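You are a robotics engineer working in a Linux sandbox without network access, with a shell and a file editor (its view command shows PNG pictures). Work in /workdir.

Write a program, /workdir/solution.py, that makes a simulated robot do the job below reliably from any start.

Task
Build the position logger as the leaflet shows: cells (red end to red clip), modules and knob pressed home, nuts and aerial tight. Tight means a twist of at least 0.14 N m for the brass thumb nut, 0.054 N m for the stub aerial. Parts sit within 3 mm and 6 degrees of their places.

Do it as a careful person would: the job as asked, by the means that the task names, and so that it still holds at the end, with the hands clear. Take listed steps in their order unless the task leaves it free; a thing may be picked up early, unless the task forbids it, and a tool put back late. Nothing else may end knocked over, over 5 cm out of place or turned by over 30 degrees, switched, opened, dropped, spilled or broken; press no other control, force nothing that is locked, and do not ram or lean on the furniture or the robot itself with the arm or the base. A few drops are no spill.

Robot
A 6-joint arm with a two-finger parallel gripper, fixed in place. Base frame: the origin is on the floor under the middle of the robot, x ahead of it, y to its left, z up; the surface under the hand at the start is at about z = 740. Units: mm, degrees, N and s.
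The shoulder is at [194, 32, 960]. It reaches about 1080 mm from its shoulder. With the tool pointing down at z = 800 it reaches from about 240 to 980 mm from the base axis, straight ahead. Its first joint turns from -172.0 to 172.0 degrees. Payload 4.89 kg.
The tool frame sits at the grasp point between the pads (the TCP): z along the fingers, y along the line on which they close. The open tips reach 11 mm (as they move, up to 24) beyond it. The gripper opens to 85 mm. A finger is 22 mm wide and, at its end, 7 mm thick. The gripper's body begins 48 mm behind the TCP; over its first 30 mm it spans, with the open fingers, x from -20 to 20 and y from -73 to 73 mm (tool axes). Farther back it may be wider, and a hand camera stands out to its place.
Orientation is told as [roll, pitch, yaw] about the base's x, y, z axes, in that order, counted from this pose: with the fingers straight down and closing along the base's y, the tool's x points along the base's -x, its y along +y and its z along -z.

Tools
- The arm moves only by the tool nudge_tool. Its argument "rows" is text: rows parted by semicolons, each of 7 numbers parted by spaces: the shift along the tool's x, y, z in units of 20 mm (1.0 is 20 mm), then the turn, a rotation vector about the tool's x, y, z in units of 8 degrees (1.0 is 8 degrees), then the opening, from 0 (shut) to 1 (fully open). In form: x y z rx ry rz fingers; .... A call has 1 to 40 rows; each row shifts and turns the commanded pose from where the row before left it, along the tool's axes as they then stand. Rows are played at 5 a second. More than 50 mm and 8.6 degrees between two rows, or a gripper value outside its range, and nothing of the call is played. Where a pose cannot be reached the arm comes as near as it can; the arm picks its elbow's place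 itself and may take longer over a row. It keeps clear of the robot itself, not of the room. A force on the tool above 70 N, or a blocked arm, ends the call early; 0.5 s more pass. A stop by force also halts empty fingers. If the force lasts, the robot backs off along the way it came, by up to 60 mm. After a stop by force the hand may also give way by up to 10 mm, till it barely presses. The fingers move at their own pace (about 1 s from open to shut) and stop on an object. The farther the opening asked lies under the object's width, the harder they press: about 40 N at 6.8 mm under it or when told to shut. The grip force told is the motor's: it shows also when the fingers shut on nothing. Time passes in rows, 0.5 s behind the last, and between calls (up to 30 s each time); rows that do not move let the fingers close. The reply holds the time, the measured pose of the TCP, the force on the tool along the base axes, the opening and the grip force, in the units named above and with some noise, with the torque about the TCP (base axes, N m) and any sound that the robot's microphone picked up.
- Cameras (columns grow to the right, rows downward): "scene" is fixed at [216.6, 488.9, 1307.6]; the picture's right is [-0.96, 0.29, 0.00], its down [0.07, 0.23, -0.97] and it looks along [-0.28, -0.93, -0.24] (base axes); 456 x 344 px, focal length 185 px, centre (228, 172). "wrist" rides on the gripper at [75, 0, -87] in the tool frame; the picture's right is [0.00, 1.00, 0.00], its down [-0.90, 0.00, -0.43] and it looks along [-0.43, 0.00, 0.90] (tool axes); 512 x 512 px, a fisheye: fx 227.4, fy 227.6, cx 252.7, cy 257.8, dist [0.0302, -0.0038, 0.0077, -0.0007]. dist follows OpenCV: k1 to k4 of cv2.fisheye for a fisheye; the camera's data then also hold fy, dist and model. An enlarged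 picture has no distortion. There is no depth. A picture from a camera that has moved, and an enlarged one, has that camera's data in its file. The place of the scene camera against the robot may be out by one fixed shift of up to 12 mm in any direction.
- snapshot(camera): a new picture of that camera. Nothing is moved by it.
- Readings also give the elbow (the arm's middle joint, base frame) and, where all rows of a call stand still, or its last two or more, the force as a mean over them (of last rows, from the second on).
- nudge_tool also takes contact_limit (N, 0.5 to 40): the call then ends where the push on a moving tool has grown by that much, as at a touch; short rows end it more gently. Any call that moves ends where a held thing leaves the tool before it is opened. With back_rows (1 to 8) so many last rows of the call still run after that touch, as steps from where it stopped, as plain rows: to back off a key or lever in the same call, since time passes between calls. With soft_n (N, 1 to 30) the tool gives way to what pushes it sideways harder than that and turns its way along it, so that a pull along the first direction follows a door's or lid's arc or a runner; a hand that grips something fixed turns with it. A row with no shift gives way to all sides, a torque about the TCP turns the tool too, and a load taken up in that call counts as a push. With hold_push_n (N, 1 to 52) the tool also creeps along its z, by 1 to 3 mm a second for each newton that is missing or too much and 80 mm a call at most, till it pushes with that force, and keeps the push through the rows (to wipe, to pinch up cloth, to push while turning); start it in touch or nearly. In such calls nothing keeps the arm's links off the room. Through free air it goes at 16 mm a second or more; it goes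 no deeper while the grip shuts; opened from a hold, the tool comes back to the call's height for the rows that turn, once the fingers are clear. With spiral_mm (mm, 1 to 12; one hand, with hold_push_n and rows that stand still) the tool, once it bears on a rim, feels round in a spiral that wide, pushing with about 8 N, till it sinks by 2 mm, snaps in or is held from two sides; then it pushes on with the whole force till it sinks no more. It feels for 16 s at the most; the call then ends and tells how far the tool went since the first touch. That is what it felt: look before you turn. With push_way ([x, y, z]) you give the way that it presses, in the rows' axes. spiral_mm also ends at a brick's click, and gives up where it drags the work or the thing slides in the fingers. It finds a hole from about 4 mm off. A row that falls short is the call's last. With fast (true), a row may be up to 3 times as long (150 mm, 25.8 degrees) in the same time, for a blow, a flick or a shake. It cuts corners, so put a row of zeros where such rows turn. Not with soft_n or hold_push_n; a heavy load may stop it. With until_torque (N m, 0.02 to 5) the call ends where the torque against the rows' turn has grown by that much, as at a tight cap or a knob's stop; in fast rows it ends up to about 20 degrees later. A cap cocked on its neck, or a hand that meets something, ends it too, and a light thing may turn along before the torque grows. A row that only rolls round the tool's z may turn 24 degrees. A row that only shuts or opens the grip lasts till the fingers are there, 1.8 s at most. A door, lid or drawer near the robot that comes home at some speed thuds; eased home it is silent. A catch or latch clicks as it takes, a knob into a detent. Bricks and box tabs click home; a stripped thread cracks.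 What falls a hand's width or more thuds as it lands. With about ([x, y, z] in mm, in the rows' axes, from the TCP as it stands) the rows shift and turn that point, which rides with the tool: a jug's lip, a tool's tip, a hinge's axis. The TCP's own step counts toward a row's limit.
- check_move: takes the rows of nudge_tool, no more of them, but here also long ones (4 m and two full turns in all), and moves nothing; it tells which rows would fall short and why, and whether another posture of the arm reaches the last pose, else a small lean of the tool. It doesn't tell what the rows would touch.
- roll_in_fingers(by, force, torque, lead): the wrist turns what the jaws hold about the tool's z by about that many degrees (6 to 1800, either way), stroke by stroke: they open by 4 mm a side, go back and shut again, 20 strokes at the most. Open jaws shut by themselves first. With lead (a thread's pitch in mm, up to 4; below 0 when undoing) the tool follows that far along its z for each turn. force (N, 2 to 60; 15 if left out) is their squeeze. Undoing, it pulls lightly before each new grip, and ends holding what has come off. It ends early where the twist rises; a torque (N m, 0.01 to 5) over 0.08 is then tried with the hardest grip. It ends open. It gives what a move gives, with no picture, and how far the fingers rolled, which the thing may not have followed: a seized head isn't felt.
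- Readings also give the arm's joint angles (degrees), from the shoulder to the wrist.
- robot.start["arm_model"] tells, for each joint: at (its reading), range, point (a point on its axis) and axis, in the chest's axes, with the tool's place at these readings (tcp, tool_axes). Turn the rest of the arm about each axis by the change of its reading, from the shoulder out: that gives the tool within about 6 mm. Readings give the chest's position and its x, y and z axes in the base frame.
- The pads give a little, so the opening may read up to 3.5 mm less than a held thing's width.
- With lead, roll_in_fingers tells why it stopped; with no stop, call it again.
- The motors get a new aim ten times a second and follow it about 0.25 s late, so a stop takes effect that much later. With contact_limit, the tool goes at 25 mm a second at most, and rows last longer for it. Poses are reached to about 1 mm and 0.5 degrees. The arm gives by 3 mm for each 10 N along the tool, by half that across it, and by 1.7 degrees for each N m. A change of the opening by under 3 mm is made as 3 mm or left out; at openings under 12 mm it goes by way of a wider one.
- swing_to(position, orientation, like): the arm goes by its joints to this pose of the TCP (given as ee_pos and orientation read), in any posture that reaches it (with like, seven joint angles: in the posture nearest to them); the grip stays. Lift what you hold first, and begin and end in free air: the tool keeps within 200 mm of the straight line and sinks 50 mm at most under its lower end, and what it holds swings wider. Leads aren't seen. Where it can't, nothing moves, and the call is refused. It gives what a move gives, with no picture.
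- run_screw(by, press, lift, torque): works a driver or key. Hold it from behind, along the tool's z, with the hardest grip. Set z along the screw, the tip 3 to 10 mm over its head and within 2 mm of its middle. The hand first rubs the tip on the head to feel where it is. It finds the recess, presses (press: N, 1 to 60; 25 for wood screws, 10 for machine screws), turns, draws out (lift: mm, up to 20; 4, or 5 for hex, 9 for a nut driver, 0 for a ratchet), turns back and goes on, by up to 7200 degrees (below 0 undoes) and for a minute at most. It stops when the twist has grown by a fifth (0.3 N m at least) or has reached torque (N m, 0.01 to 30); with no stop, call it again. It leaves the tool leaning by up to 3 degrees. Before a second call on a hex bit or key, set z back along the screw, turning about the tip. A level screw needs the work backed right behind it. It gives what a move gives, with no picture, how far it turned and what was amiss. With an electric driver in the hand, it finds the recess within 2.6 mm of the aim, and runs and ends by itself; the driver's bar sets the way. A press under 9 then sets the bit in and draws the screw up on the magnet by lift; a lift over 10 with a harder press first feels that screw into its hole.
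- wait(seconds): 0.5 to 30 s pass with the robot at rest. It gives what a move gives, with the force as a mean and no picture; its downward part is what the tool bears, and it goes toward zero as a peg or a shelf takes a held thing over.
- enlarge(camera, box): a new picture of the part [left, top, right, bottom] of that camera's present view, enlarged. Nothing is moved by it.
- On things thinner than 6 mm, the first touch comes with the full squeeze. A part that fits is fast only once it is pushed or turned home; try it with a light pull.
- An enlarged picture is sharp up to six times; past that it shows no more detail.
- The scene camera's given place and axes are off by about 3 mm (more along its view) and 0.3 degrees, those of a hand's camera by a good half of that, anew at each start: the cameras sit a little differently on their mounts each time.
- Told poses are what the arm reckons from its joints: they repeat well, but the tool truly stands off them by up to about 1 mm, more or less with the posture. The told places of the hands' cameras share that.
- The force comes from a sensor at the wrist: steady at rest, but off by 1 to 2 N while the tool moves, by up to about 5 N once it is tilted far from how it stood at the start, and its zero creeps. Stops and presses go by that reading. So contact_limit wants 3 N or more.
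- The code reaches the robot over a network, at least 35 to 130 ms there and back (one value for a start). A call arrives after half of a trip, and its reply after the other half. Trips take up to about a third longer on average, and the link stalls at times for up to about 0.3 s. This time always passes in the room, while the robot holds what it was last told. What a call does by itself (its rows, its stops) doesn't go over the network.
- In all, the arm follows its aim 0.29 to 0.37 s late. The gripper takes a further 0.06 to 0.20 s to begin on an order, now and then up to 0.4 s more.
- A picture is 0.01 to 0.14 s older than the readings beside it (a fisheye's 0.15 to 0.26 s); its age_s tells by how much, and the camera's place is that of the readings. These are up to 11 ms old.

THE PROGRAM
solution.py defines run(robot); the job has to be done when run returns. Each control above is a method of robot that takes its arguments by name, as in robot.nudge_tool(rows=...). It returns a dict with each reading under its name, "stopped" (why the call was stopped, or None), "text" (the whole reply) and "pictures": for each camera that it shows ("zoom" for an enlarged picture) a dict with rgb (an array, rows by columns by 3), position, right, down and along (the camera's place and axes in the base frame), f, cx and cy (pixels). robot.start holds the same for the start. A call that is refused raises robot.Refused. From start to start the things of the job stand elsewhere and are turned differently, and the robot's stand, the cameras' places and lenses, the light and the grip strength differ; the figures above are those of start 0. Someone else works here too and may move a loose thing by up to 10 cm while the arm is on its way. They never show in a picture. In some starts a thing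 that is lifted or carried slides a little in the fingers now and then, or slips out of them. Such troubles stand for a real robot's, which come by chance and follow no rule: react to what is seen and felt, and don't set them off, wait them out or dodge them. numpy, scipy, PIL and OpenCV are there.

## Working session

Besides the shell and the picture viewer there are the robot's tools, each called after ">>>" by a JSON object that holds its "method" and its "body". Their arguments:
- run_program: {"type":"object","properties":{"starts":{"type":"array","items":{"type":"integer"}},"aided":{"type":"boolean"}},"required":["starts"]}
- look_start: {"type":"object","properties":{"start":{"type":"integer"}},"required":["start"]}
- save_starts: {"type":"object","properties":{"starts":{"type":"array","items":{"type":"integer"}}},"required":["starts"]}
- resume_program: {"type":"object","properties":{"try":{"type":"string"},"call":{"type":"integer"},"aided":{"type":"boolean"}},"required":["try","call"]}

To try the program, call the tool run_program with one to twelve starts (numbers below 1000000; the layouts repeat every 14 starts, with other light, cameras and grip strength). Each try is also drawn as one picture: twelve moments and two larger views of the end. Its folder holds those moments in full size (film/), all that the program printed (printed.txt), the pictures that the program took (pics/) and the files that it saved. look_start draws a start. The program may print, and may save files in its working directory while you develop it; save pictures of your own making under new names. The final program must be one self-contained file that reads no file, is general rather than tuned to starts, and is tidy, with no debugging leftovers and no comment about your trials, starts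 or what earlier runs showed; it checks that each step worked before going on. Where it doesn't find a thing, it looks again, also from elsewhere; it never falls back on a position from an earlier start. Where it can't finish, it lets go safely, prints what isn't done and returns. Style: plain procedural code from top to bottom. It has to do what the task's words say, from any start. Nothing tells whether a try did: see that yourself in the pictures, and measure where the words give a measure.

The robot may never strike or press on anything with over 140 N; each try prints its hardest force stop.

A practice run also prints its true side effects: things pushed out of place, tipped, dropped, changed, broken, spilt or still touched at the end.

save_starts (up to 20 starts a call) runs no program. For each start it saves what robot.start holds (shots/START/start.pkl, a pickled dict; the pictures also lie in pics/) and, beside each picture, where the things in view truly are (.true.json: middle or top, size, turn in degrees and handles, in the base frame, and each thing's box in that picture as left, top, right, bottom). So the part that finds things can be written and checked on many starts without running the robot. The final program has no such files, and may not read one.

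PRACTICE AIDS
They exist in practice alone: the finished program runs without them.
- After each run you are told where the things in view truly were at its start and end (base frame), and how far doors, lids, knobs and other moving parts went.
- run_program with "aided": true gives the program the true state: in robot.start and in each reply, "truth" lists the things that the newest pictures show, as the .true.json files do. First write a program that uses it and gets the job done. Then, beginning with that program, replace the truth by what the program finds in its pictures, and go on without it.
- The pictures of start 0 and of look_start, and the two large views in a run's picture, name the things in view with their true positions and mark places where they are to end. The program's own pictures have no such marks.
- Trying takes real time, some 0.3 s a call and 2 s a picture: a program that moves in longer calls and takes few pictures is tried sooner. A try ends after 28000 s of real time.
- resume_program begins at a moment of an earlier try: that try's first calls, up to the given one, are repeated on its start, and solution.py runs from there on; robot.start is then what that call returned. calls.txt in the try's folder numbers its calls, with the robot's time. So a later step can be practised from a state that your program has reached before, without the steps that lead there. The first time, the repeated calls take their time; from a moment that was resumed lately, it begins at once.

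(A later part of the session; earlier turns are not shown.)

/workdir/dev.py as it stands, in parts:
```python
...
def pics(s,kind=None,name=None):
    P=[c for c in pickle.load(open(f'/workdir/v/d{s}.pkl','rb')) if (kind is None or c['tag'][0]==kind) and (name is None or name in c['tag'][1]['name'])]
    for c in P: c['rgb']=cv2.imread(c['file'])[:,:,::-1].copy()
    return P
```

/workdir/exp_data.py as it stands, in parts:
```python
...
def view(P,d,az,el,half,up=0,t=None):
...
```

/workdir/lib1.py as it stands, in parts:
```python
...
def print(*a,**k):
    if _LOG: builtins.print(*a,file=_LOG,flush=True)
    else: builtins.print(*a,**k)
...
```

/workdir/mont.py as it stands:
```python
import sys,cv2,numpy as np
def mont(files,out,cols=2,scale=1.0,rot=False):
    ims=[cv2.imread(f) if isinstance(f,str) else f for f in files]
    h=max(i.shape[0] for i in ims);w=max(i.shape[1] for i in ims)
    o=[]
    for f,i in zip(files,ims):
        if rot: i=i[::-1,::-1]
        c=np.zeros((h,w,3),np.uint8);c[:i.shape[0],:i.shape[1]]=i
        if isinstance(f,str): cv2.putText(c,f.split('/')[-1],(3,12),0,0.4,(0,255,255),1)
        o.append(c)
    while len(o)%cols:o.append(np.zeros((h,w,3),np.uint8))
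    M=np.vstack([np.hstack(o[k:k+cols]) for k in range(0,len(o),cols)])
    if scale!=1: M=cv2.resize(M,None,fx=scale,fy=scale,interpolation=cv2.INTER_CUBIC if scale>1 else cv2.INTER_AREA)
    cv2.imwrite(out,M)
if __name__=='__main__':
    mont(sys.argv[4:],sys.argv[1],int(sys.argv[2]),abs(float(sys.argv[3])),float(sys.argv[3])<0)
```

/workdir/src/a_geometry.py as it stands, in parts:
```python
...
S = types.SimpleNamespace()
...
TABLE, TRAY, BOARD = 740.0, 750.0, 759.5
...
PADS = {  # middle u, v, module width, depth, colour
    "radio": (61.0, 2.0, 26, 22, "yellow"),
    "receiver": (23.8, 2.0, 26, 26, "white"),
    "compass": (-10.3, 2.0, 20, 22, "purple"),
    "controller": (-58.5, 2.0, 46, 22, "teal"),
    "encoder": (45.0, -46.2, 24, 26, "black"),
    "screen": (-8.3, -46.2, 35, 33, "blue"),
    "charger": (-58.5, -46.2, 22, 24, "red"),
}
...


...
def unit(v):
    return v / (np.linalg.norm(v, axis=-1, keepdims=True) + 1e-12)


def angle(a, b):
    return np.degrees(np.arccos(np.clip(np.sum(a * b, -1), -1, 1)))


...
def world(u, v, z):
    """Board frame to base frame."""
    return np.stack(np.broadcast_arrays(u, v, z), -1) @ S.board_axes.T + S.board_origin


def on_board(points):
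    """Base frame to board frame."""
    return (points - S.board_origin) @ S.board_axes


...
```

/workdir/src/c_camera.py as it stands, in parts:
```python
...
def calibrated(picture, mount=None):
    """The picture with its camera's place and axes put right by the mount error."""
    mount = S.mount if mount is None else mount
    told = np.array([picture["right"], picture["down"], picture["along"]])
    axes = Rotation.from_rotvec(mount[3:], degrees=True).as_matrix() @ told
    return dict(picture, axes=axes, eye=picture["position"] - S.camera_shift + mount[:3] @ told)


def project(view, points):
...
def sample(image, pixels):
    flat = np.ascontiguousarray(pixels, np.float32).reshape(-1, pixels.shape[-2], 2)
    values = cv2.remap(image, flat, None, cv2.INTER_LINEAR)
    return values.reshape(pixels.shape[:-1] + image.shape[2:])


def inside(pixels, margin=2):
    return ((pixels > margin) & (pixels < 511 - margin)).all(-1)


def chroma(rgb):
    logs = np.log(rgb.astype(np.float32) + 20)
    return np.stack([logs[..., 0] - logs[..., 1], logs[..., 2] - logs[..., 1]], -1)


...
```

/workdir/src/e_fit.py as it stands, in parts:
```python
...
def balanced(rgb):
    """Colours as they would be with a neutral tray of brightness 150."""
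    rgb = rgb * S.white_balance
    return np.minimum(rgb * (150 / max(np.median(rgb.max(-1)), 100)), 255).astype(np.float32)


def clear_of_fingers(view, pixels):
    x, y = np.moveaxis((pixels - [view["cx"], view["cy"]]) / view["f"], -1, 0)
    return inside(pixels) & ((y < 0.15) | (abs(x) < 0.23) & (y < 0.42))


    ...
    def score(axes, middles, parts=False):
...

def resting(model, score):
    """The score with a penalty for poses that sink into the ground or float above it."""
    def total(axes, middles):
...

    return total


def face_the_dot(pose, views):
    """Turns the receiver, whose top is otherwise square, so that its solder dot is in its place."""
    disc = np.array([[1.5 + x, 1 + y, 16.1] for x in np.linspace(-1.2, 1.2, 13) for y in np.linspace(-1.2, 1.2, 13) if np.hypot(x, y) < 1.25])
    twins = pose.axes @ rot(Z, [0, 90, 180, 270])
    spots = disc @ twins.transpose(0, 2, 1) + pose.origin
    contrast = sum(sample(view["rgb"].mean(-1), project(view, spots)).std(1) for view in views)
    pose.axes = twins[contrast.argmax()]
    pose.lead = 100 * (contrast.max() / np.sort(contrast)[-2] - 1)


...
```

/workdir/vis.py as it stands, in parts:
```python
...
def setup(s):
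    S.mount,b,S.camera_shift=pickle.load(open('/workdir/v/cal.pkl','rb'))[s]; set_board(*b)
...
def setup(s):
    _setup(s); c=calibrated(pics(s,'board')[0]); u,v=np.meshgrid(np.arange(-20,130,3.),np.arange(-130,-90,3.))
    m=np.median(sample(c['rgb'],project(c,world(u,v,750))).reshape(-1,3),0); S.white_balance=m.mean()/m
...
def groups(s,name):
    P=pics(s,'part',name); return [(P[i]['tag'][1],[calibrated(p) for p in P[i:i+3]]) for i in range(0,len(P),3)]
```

View /workdir/v/b.png

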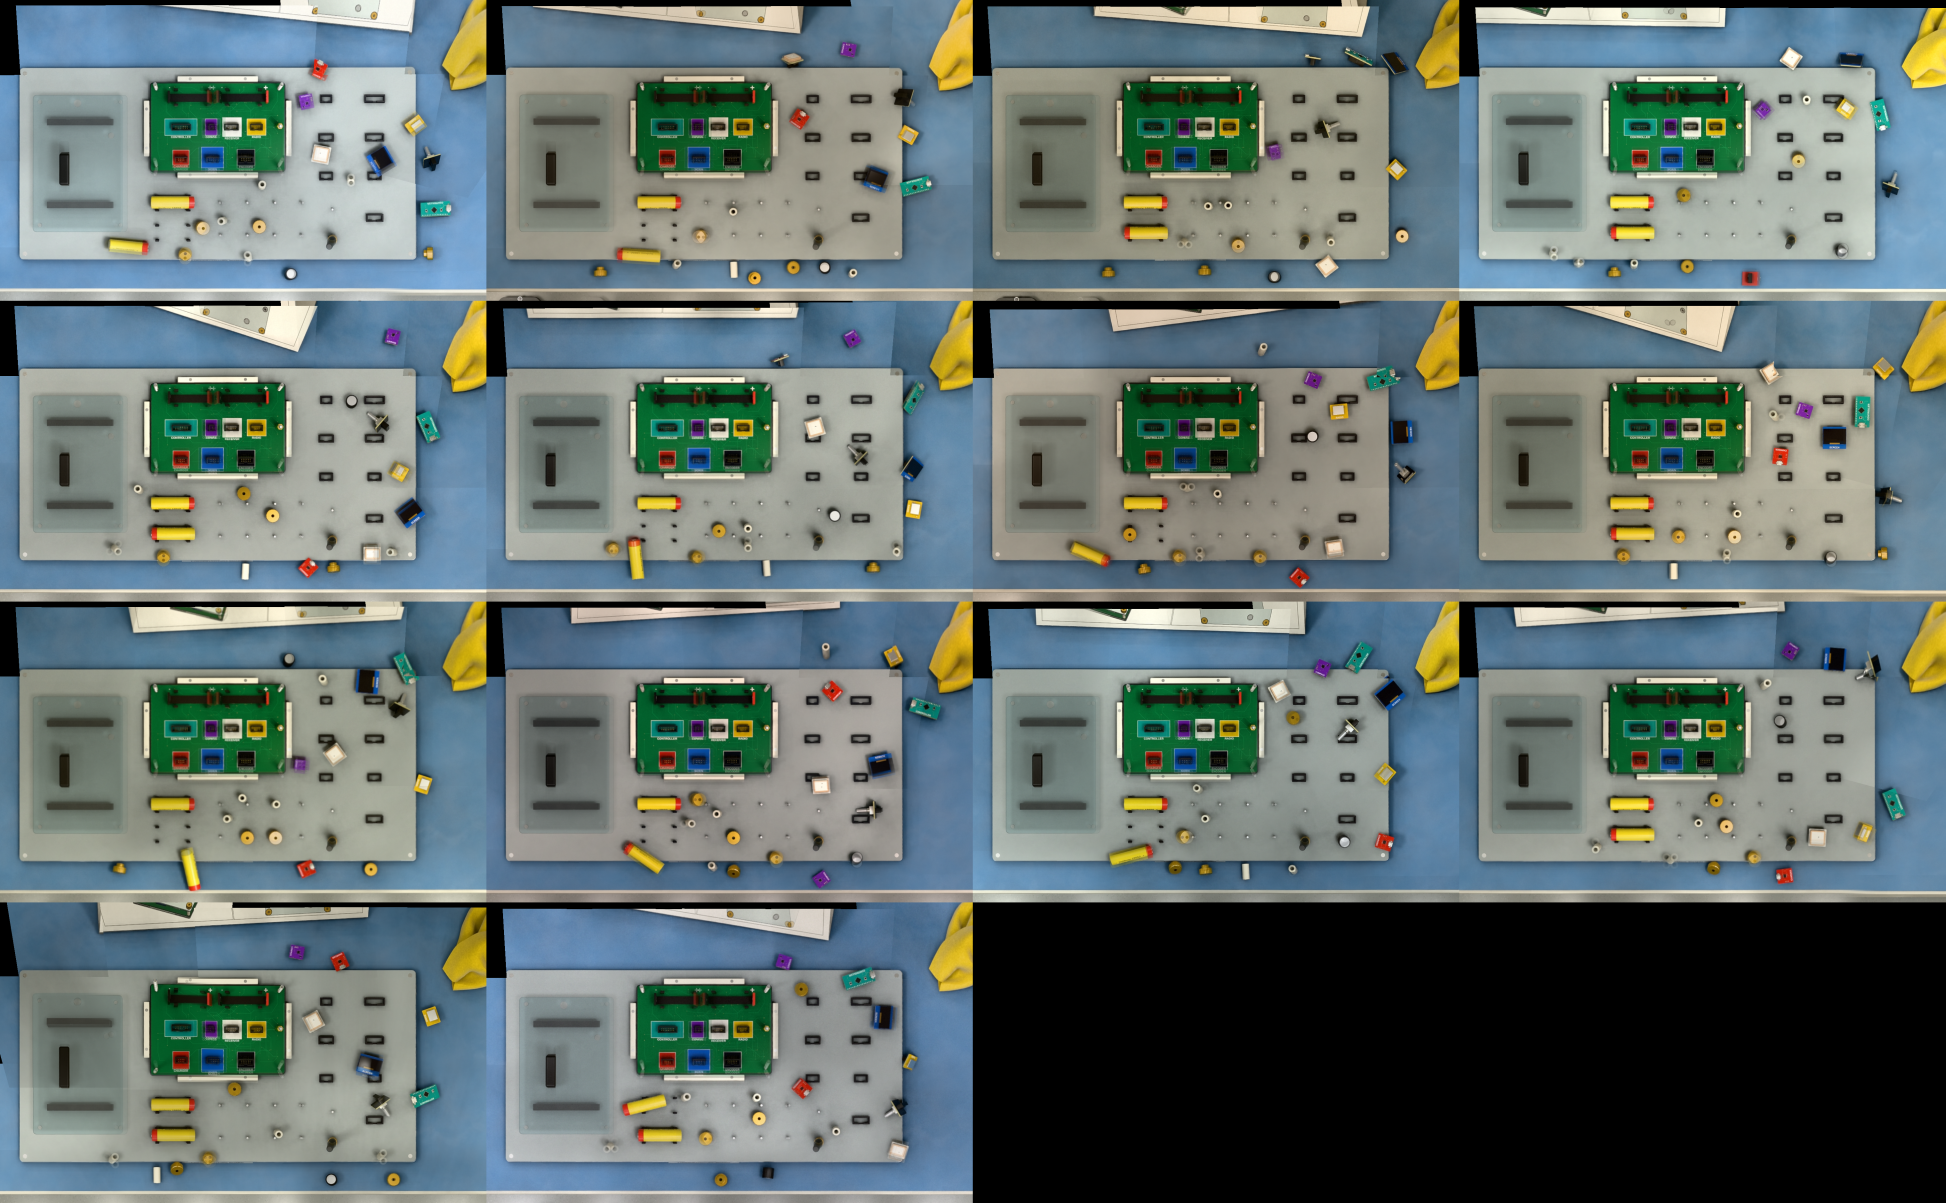

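```bash
cd /workdir; cat > src/b_world.py <<'E'


# ---------------------------------------------------------------- the heights of things on the table
GRID_U, GRID_V = np.meshgrid(np.arange(-460, 521), np.arange(-400, 401))


def rectangle(u, v, width, depth):
    return (abs(GRID_U - u) <= width / 2) & (abs(GRID_V - v) <= depth / 2)


def cells_of(points):
    """Row and column in the height maps of points given in the board frame."""
    return np.clip(points[..., 1] + 400.5, 0, 800).astype(int), np.clip(points[..., 0] + 460.5, 0, 980).astype(int)


def kit_heights():
    heights = np.full(GRID_U.shape, TABLE, np.float32)
    for *outline, top in [(*TRAY_OUTLINE, TRAY)] + HOLDERS + FITTINGS:
        heights[rectangle(*outline)] = top
    return heights


def grown(image, radius):
    disc = cv2.getStructuringElement(cv2.MORPH_ELLIPSE, (2 * radius + 1,) * 2)
    return cv2.dilate(image.astype(np.float32), disc).astype(image.dtype)


def with_parts(heights, parts):
    heights = heights.copy()
    for part in parts:
        model = S.models[part.kind]
        points = on_board(np.r_[model.points, model.edges] @ part.axes.T + part.origin)
        np.maximum.at(heights, cells_of(points), points[:, 2])
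    return heights


def update_heights(without=None):
    """Sets the maps: what parts may rest on, and what the fingers and the rest of the hand must clear."""
    ground = with_parts(S.kit, S.fitted)
    S.support = -grown(-ground, 4), grown(ground, 8)
    S.heights = np.maximum(with_parts(ground, [part for part in S.loose if part is not without]), S.clutter)
    S.near_heights, S.wide_heights = grown(S.heights, 2), grown(S.heights, 10)


def height_over(heights, points):
    local = on_board(points)
    return local[..., 2] - heights[cells_of(local)]
E
python - <<'E'
import re
s=open('src/a_geometry.py').read()
s=s.replace('''TRAY_U, TRAY_V, TABLE_FRONT = 310, (-205, 95), -255
''','''TABLE_FRONT, LEAFLET_FOOT = -255, 115
TRAY_OUTLINE = (0, -55, 620, 300)
''')
s=s.replace('''    "charger": (-58.5, -46.2, 22, 24, "red"),
}
''','''    "charger": (-58.5, -46.2, 22, 24, "red"),
}
CELL_SEATS = [(-42, 47), (42, 47)]
STUDS = [(-95, 60), (95, 60), (95, -60), (-95, -60)]
AERIAL_POST = (92, 2)
# Middle u, v, width, depth and top of what is fixed to the tray, then of the board and what it bears.
HOLDERS = ([(170, v, width, 13, 756) for v, width in ((45, 19), (-15, 24), (-75, 21))]
           + [(245, v, width, 13, 756) for v, width in ((45, 32), (-15, 29), (-75, 21), (-140, 27))]
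           + [(u, v, 4, 4, 758.5) for u in (5, 47, 89, 131) for v in (-117, -167)]
           + [(180, v, 4, 4, 758.5) for v in (-127, -173)]
           + [(u, v, 6, 4, 757) for u in (-94, -46) for v in (-104.5, -127.5, -150.5, -173.5)]
           + [(-215, v, 100, 10, 762) for v in (10, -120)])
FITTINGS = ([(0, 0, 210, 140, BOARD), (0, 0, 124, 158, BOARD), (0, 0, 228, 84, BOARD)]
            + [(u, v, 0.65 * width + 2, 9, 766) for u, v, width, _, _ in PADS.values()]
            + [(u, v, 68, 12, 762) for u, v in CELL_SEATS]
            + [(u + side, v, 8, 24, 770.5) for u, v in CELL_SEATS for side in (-24, 24)]
            + [(u + side, v, 3, 16, 776.5) for u, v in CELL_SEATS for side in (-34, 34)]
            + [(u, v, 5, 5, 794.5) for u, v in STUDS + [AERIAL_POST]])
''')
open('src/a_geometry.py','w').write(s)
s=open('src/e_fit.py').read()
a=s.index('def resting(');b=s.index('def face_the_dot')
s=s[:a]+'''def resting(model, score):
    """The score with a penalty for poses that sink into the ground or float above it."""
    def total(axes, middles):
        corners = (model.corners[::1 + 2 * model.round] - model.middle) @ axes.transpose(0, 2, 1) + middles[:, None]
        sunk, afloat = (height_over(heights, corners).min(1) for heights in S.support)
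        return score(axes, middles) - 20 * np.maximum(-sunk - 1.5, 0) - 8 * np.clip(afloat - 1.5, 0, 5)

    return total


'''+s[b:]
open('src/e_fit.py','w').write(s)
s=open('src/c_camera.py').read().replace("    S.debug = result.fun, seen\n","")
open('src/c_camera.py','w').write(s)
E
cat > t14.py <<'E'
from vis import *
import sys
def tile_colours(view):
    z=np.where(rectangle(*TRAY_OUTLINE),TRAY,TABLE)+0.0
    px=project(view,world(GRID_U,GRID_V,z+4))
    return sample(balanced(view['rgb']),px), clear_of_fingers(view,px)
o=[]
for s in [int(a) for a in sys.argv[1:]]:
    setup(s); best=np.full(GRID_U.shape,1e9); im=np.zeros(GRID_U.shape+(3,),np.float32)
    for p in pics(s,'survey'):
        c=calibrated(p); rgb,ok=tile_colours(c); e=on_board(c['eye'])
        d=np.where(ok,np.hypot(GRID_U-e[0],GRID_V-e[1]),2e9); m=d<best; best[m]=d[m]; im[m]=rgb[m]
    k=kit_heights(); e=cv2.morphologyEx(k,cv2.MORPH_GRADIENT,np.ones((2,2)))>0
    im=cv2.resize(im,None,fx=2,fy=2,interpolation=cv2.INTER_CUBIC); E=np.zeros(im.shape[:2],bool);E[::2,::2]=e; im[E]=(255,0,255)
    o.append(np.clip(im,0,255)[::-1,:,::-1].astype(np.uint8)[340:1400,200:1900])
mont(o,'v/a.png',1)
E
sed -i 's/\[a-e\]_/[a-g]_/' vis.py; python t14.py 9
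```

```text
(no output)
```

View /workdir/v/a.png

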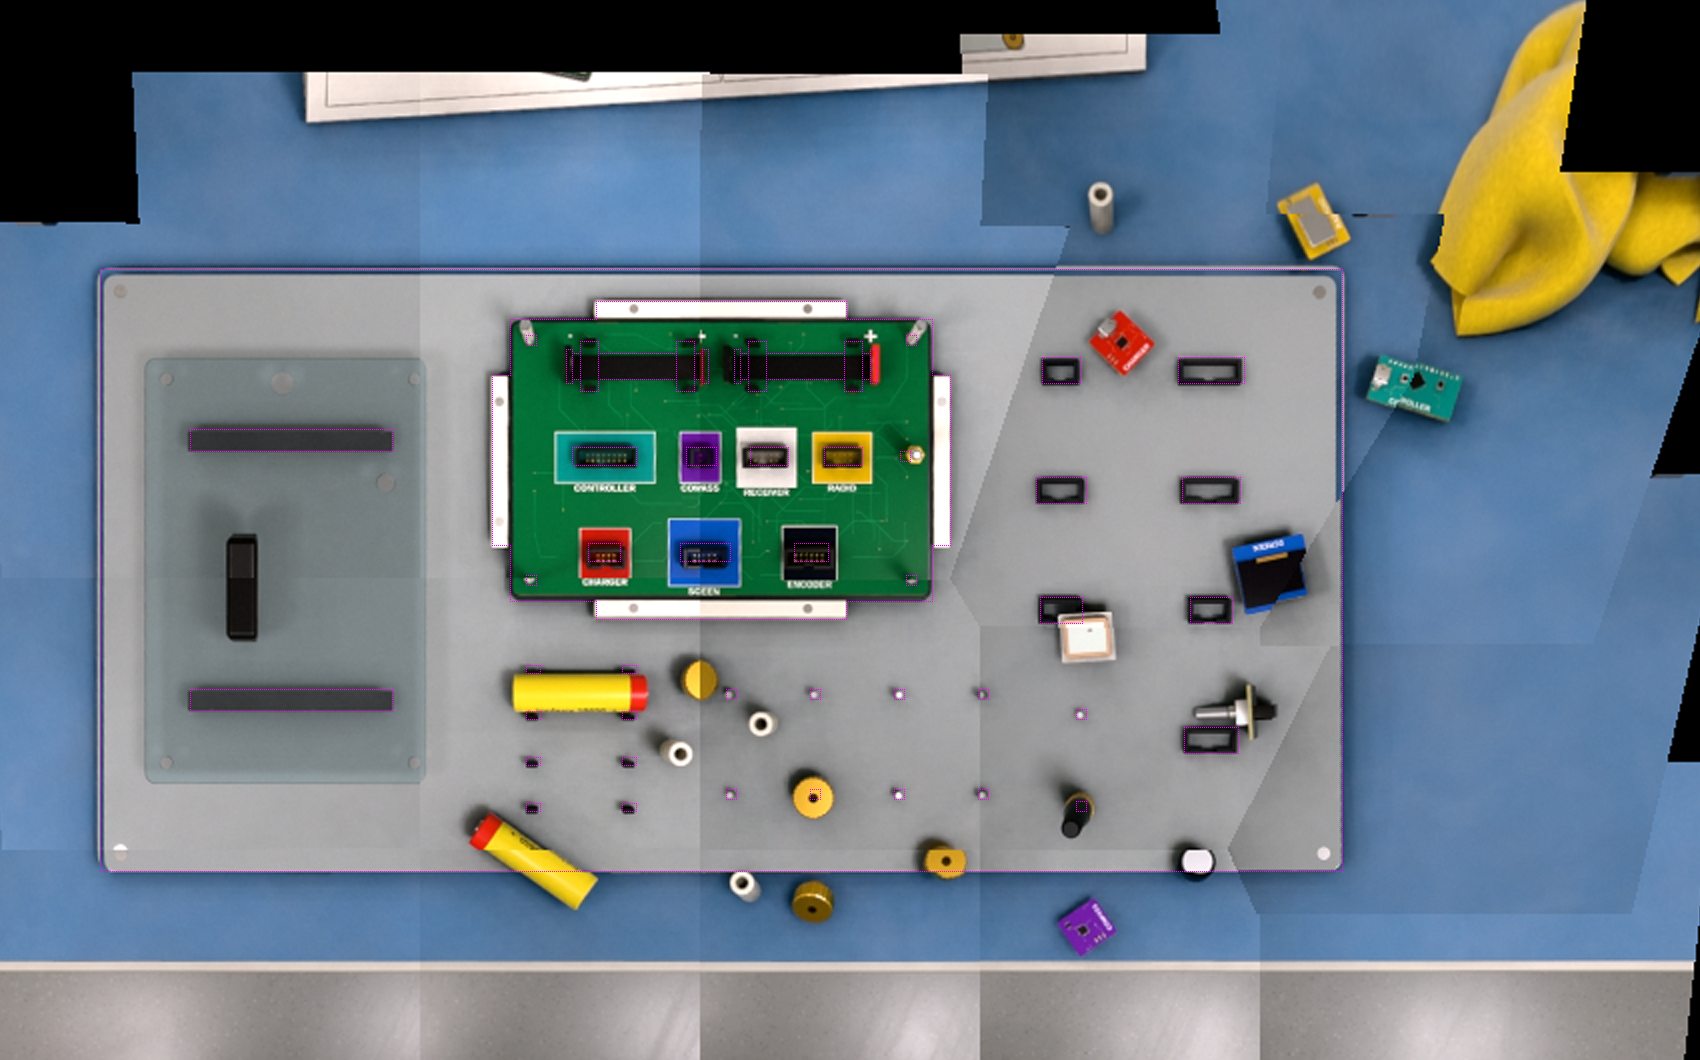

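```bash
cd /workdir; cat > src/f_survey.py <<'E'


# ---------------------------------------------------------------- finding the loose parts
def flattened(view):
    """The view laid onto the height maps' grid: its chromas and brightness, and where it is valid."""
    pixels = project(view, world(GRID_U, GRID_V, np.where(rectangle(*TRAY_OUTLINE), TRAY, TABLE) + 3))
    rgb = cv2.GaussianBlur(sample(balanced(view["rgb"]), pixels), (0, 0), 0.7)
    valid = clear_of_fingers(view, pixels) & (GRID_V > TABLE_FRONT + 2)
    return np.dstack([chroma(rgb), np.log(rgb.max(-1) + 20)]), valid


def unlike(looks, usual, darker=0.5):
    change = looks - usual
    return (np.hypot(change[..., 0], change[..., 1]) > 0.19) | (change[..., 2] > 0.2) | (change[..., 2] < -darker)


def foreground(looks, valid):
    """Where something other than the table, the tray and its holders shows."""
    tray, board = rectangle(*TRAY_OUTLINE), grown(S.kit >= BOARD, 7) & rectangle(0, 0, 250, 180)
    found = valid & ~board
    for area, colour in ((tray, (0, 0)), (~tray, (-0.45, 0.3))):
        alike = valid & area & (np.linalg.norm(looks[..., :2] - colour, axis=-1) < 0.25) & (looks[..., 2] > 4.7)
        if alike.sum() > 500:
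            found &= unlike(looks, np.median(looks[alike], 0)) | ~grown(area, 5)
    dark = (looks[..., 2] < 4.6) & (np.hypot(looks[..., 0], looks[..., 1]) < 0.45)
    return found & ~(dark & grown((S.kit > TRAY) & tray, 4))


def outline_in(view, part):
    """The cells of the grid that a part hides in this view."""
    eye, corners = on_board(view["eye"]), on_board(S.models[part.kind].corners @ part.axes.T + part.origin)
    shadows = [eye + (corners - eye) * (eye[2] - level) / (eye[2] - corners[:, 2:]) for level in (TABLE, TRAY + 3)]
    hull = cv2.convexHull(np.column_stack(cells_of(np.concatenate(shadows))[::-1]).astype(np.int32))
    return grown(cv2.fillConvexPoly(np.zeros(GRID_U.shape, np.uint8), hull, 1), 5) > 0


def spots_in(tile):
    """The patches of a tile's foreground, each with how fit it is to aim at and its middle."""
    solid = cv2.morphologyEx(tile.found.astype(np.uint8), cv2.MORPH_CLOSE, np.ones((3, 3)))
    solid = cv2.morphologyEx(solid, cv2.MORPH_OPEN, np.ones((3, 3)))
    count, labels, stats, middles = cv2.connectedComponentsWithStats(solid)
    cut = np.unique(labels[tile.rim])
    spots = []
    for i in range(1, count):
        if stats[i, cv2.CC_STAT_AREA] > 55:
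            u, v = middles[i] - [460, 400]
            middle = world(u, v, S.kit[cells_of(np.array([u, v]))] + 3)
            sight = unit(tile.view["eye"] - middle)
            spots.append((angle(sight, Z) + 50 * (i in cut), middle + 5 * sight, labels == i))
    return spots
E
cat > t14.py <<'E'
from vis import *
import sys
S.kit=kit_heights()
o=[]
for s in [int(a) for a in sys.argv[1:]] or range(14):
    setup(s); im=np.zeros(GRID_U.shape+(3,),np.float32); cnt=np.zeros(GRID_U.shape); t0=time.time()
    for p in pics(s,'survey'):
        c=calibrated(p); looks,valid=flattened(c); f=foreground(looks,valid)
        t=types.SimpleNamespace(view=c,found=f,rim=grown(~valid,2))
        for _,m,mask in spots_in(t): im[mask]=(0,255,0)
        im[...,2][f]=255; cnt+=valid
    im[...,0]=np.minimum(cnt,1)*80
    print(s,time.time()-t0)
    o.append(im[::-1].astype(np.uint8)[170:680,100:950])
mont(o,'v/a.png',3,0.72)
E
python t14.py 0 1 2 4 5 6 9 10 11 13 3 12
```

```text
0 3.1856236457824707
1 3.1194779872894287
2 3.0996875762939453
4 3.1848440170288086
5 3.1735715866088867
6 3.110823631286621
9 3.192169189453125
10 3.1643524169921875
11 3.1804091930389404
13 3.138126850128174
3 3.1636085510253906
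12 3.1389710903167725
```

View /workdir/v/a.png

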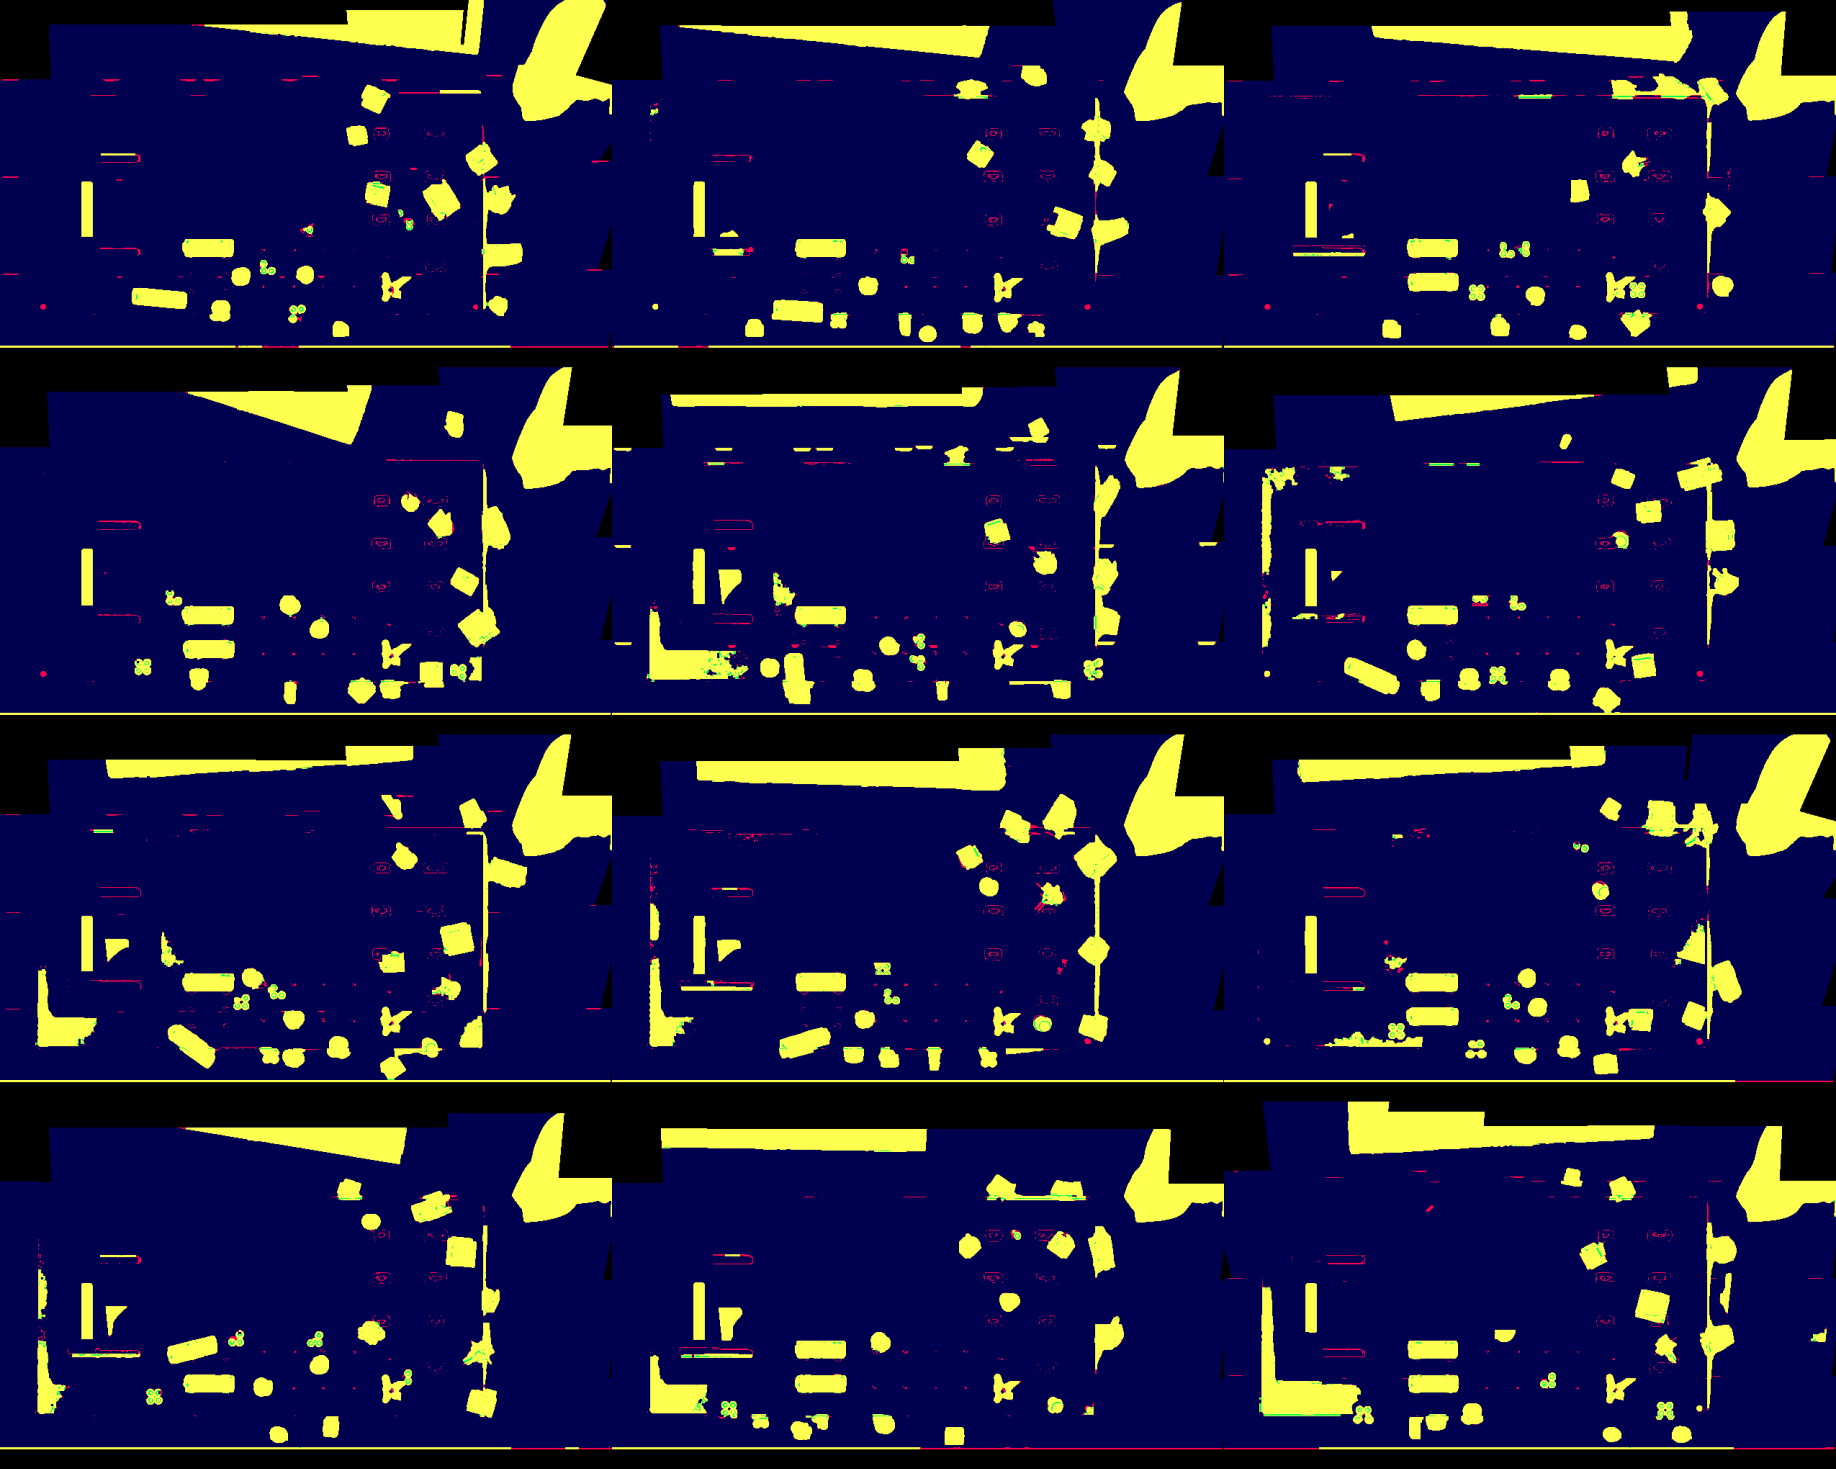

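```bash
cd /workdir; python - <<'E'
s=open('src/f_survey.py').read()
a=s.index('def unlike(');b=s.index('def outline_in')
s=s[:a]+'''def foreground(looks, valid):
    """Where something other than the table, the tray and its holders shows."""
    tray, board = rectangle(*TRAY_OUTLINE), rectangle(0, 0, 240, 170)
    hue, light = looks[..., :2], looks[..., 2]
    coloured, dark = np.ones_like(valid), light < 4.5
    for area, usual, spread in ((tray, (0, 0), 0.19), (~tray, (-0.45, 0.3), 0.22)):
        alike = valid & area & (np.linalg.norm(hue - usual, axis=-1) < 0.25) & (light > 4.7)
        usual = np.median(hue[alike], 0) if alike.sum() > 500 else usual
        coloured &= (np.linalg.norm(hue - usual, axis=-1) > spread) | ~grown(area, 6)
    black = dark & (np.linalg.norm(hue, axis=-1) < 0.45)
    bright = (light - cv2.medianBlur((light * 40).astype(np.uint8), 31) / 40 > 0.17) & ~grown(~valid, 8)
    found = (coloured | black | bright) & valid & ~board & ~(dark & grown((S.kit > TRAY) & tray, 5))
    rim = grown(tray, 9) & grown(~tray, 13)
    return np.where(rim, grown(~grown(~(grown(found, 1)), 4), 3), found)


'''+s[b:]
s=s.replace('TABLE_FRONT + 2','TABLE_FRONT + 5').replace('> 55:','> 40:')
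open('src/f_survey.py','w').write(s)
s=open('src/e_fit.py').read()
s=s.replace("((y < 0.15) |","((y < 0.135) |")
open('src/e_fit.py','w').write(s)
E
python t14.py 0 1 2 4 5 6 9 10 11 13 3 12 | tail -1
```

```text
12 4.506418704986572
```

View /workdir/v/a.png

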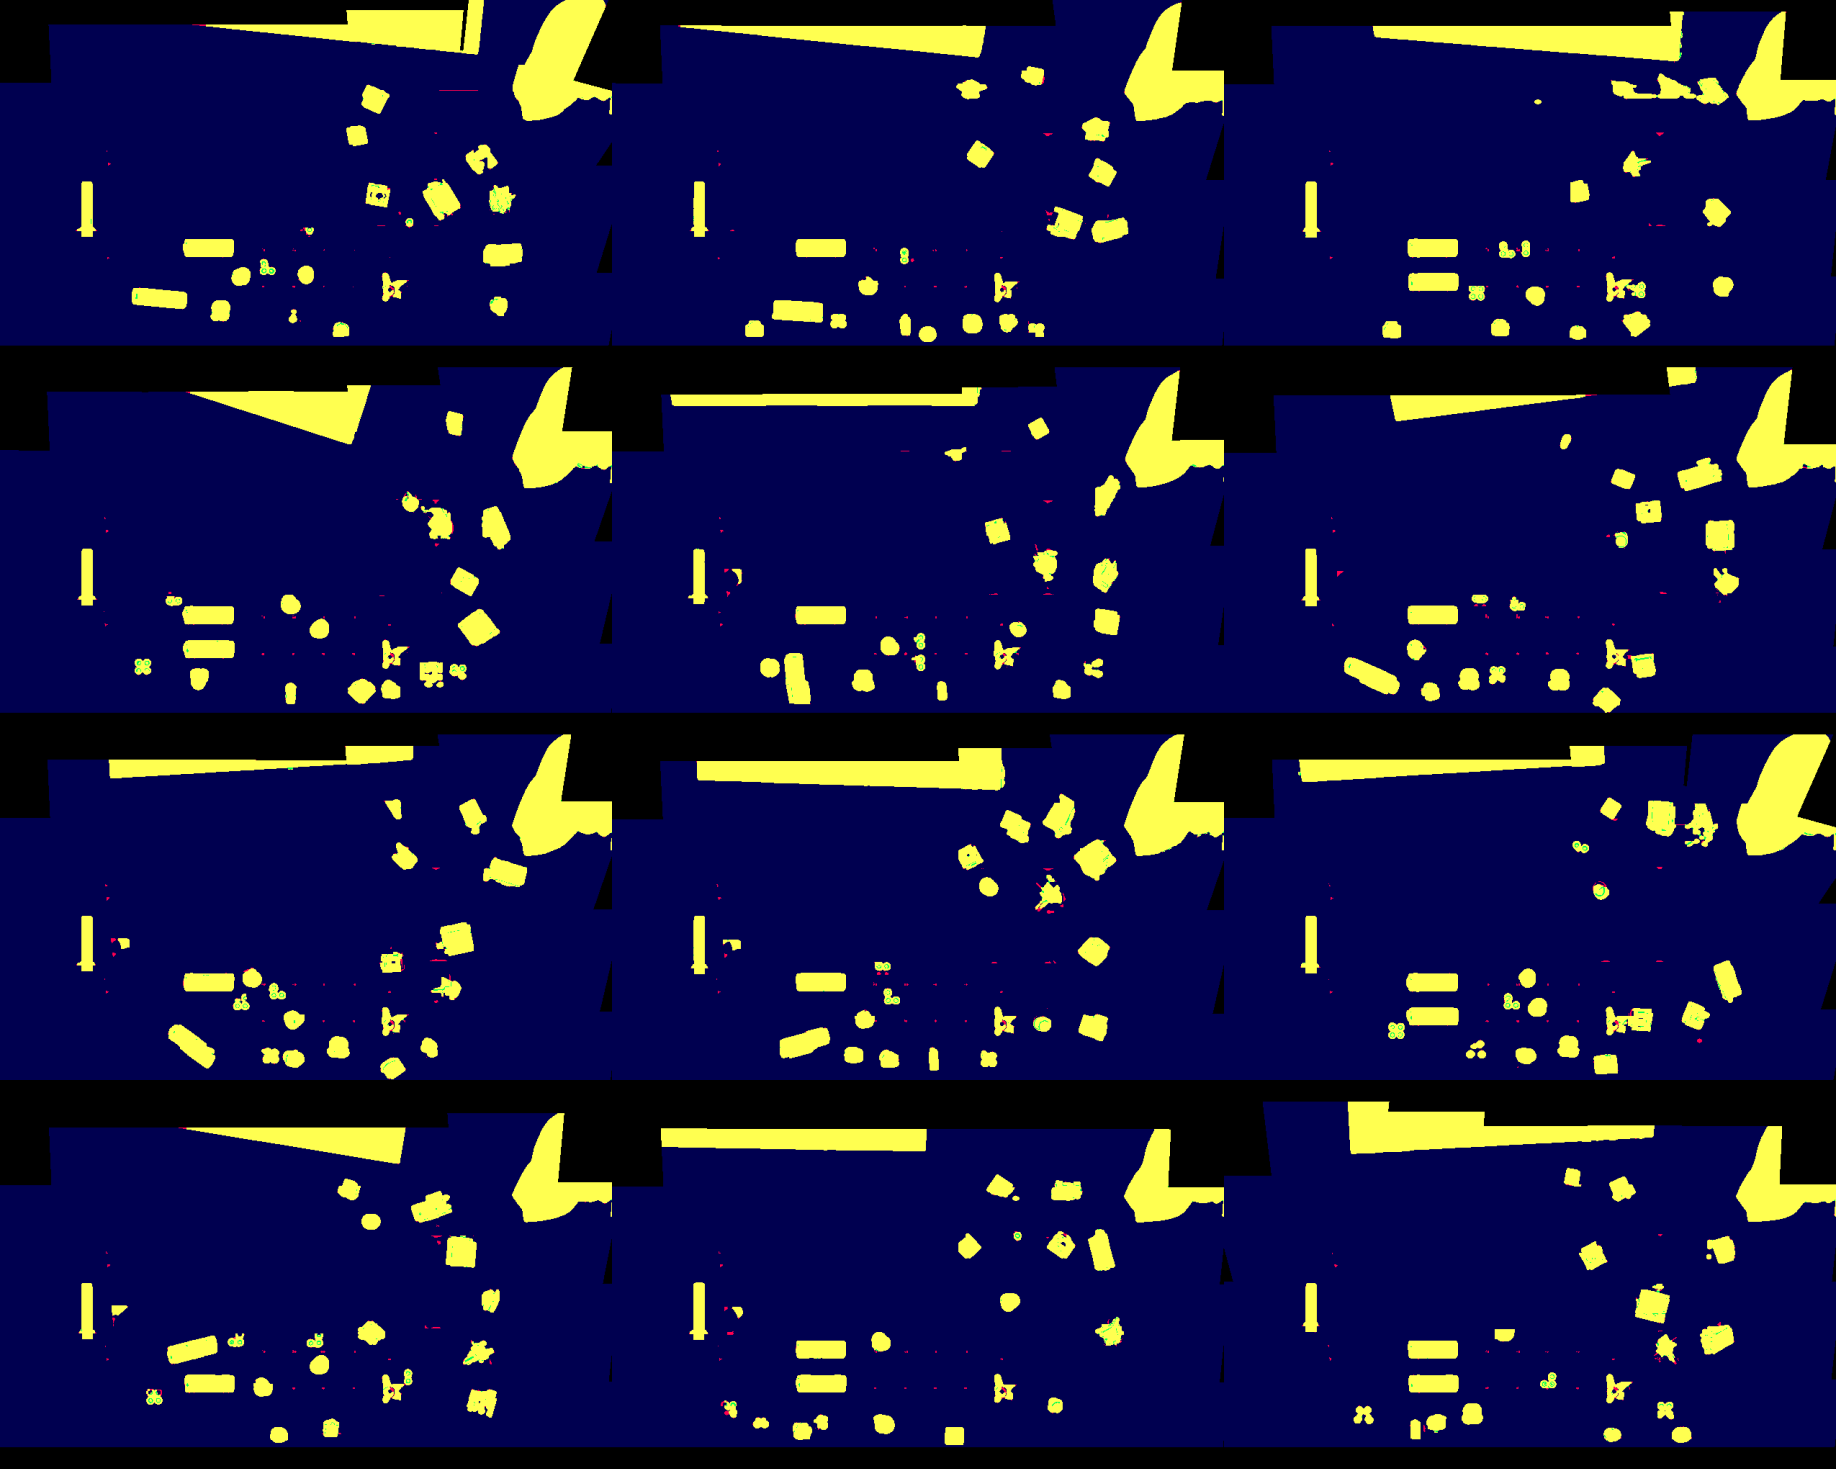

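```bash
cd /workdir; python - <<'E'
from vis import *
o=[]
for s in (0,5,9):
    setup(s)
    for t,V in groups(s,'cover'):
        print(t); o+=[v['rgb'][:,:,::-1] for v in V]
    if len(o)>=3: break
setup(9)
for c in [calibrated(p) for p in pics(9,'survey')]:
    px=project(c,world(180,-173,779))
    if inside(px,60): 
        o.append(cv2.resize(c['rgb'][int(px[1])-60:int(px[1])+60,int(px[0])-60:int(px[0])+60,::-1],(512,512),interpolation=cv2.INTER_CUBIC))
mont(o[:6],'v/a.png',3)
E
ls runs/008_start0/pics | head -50
```

```text
{'name': 'clear cover', 'centre': [495.0, -295.0, 774.0], 'size': [210.0, 140.0, 25.0], 'yaw': 0.0, 'tilt': 0, 'foot_top_z': [762.0, 787.0]}
000_scene.json
000_scene.png
000_wrist.json
000_wrist.png
002_zoom.json
002_zoom.png
005_zoom.json
005_zoom.png
007_zoom.json
007_zoom.png
010_zoom.json
010_zoom.png
012_zoom.json
012_zoom.png
015_zoom.json
015_zoom.png
017_zoom.json
017_zoom.png
019_zoom.json
019_zoom.png
022_zoom.json
022_zoom.png
024_zoom.json
024_zoom.png
035_zoom.json
035_zoom.png
040_zoom.json
040_zoom.png
053_zoom.json
053_zoom.png
058_zoom.json
058_zoom.png
070_zoom.json
070_zoom.png
075_zoom.json
075_zoom.png
087_zoom.json
087_zoom.png
092_zoom.json
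092_zoom.png
```

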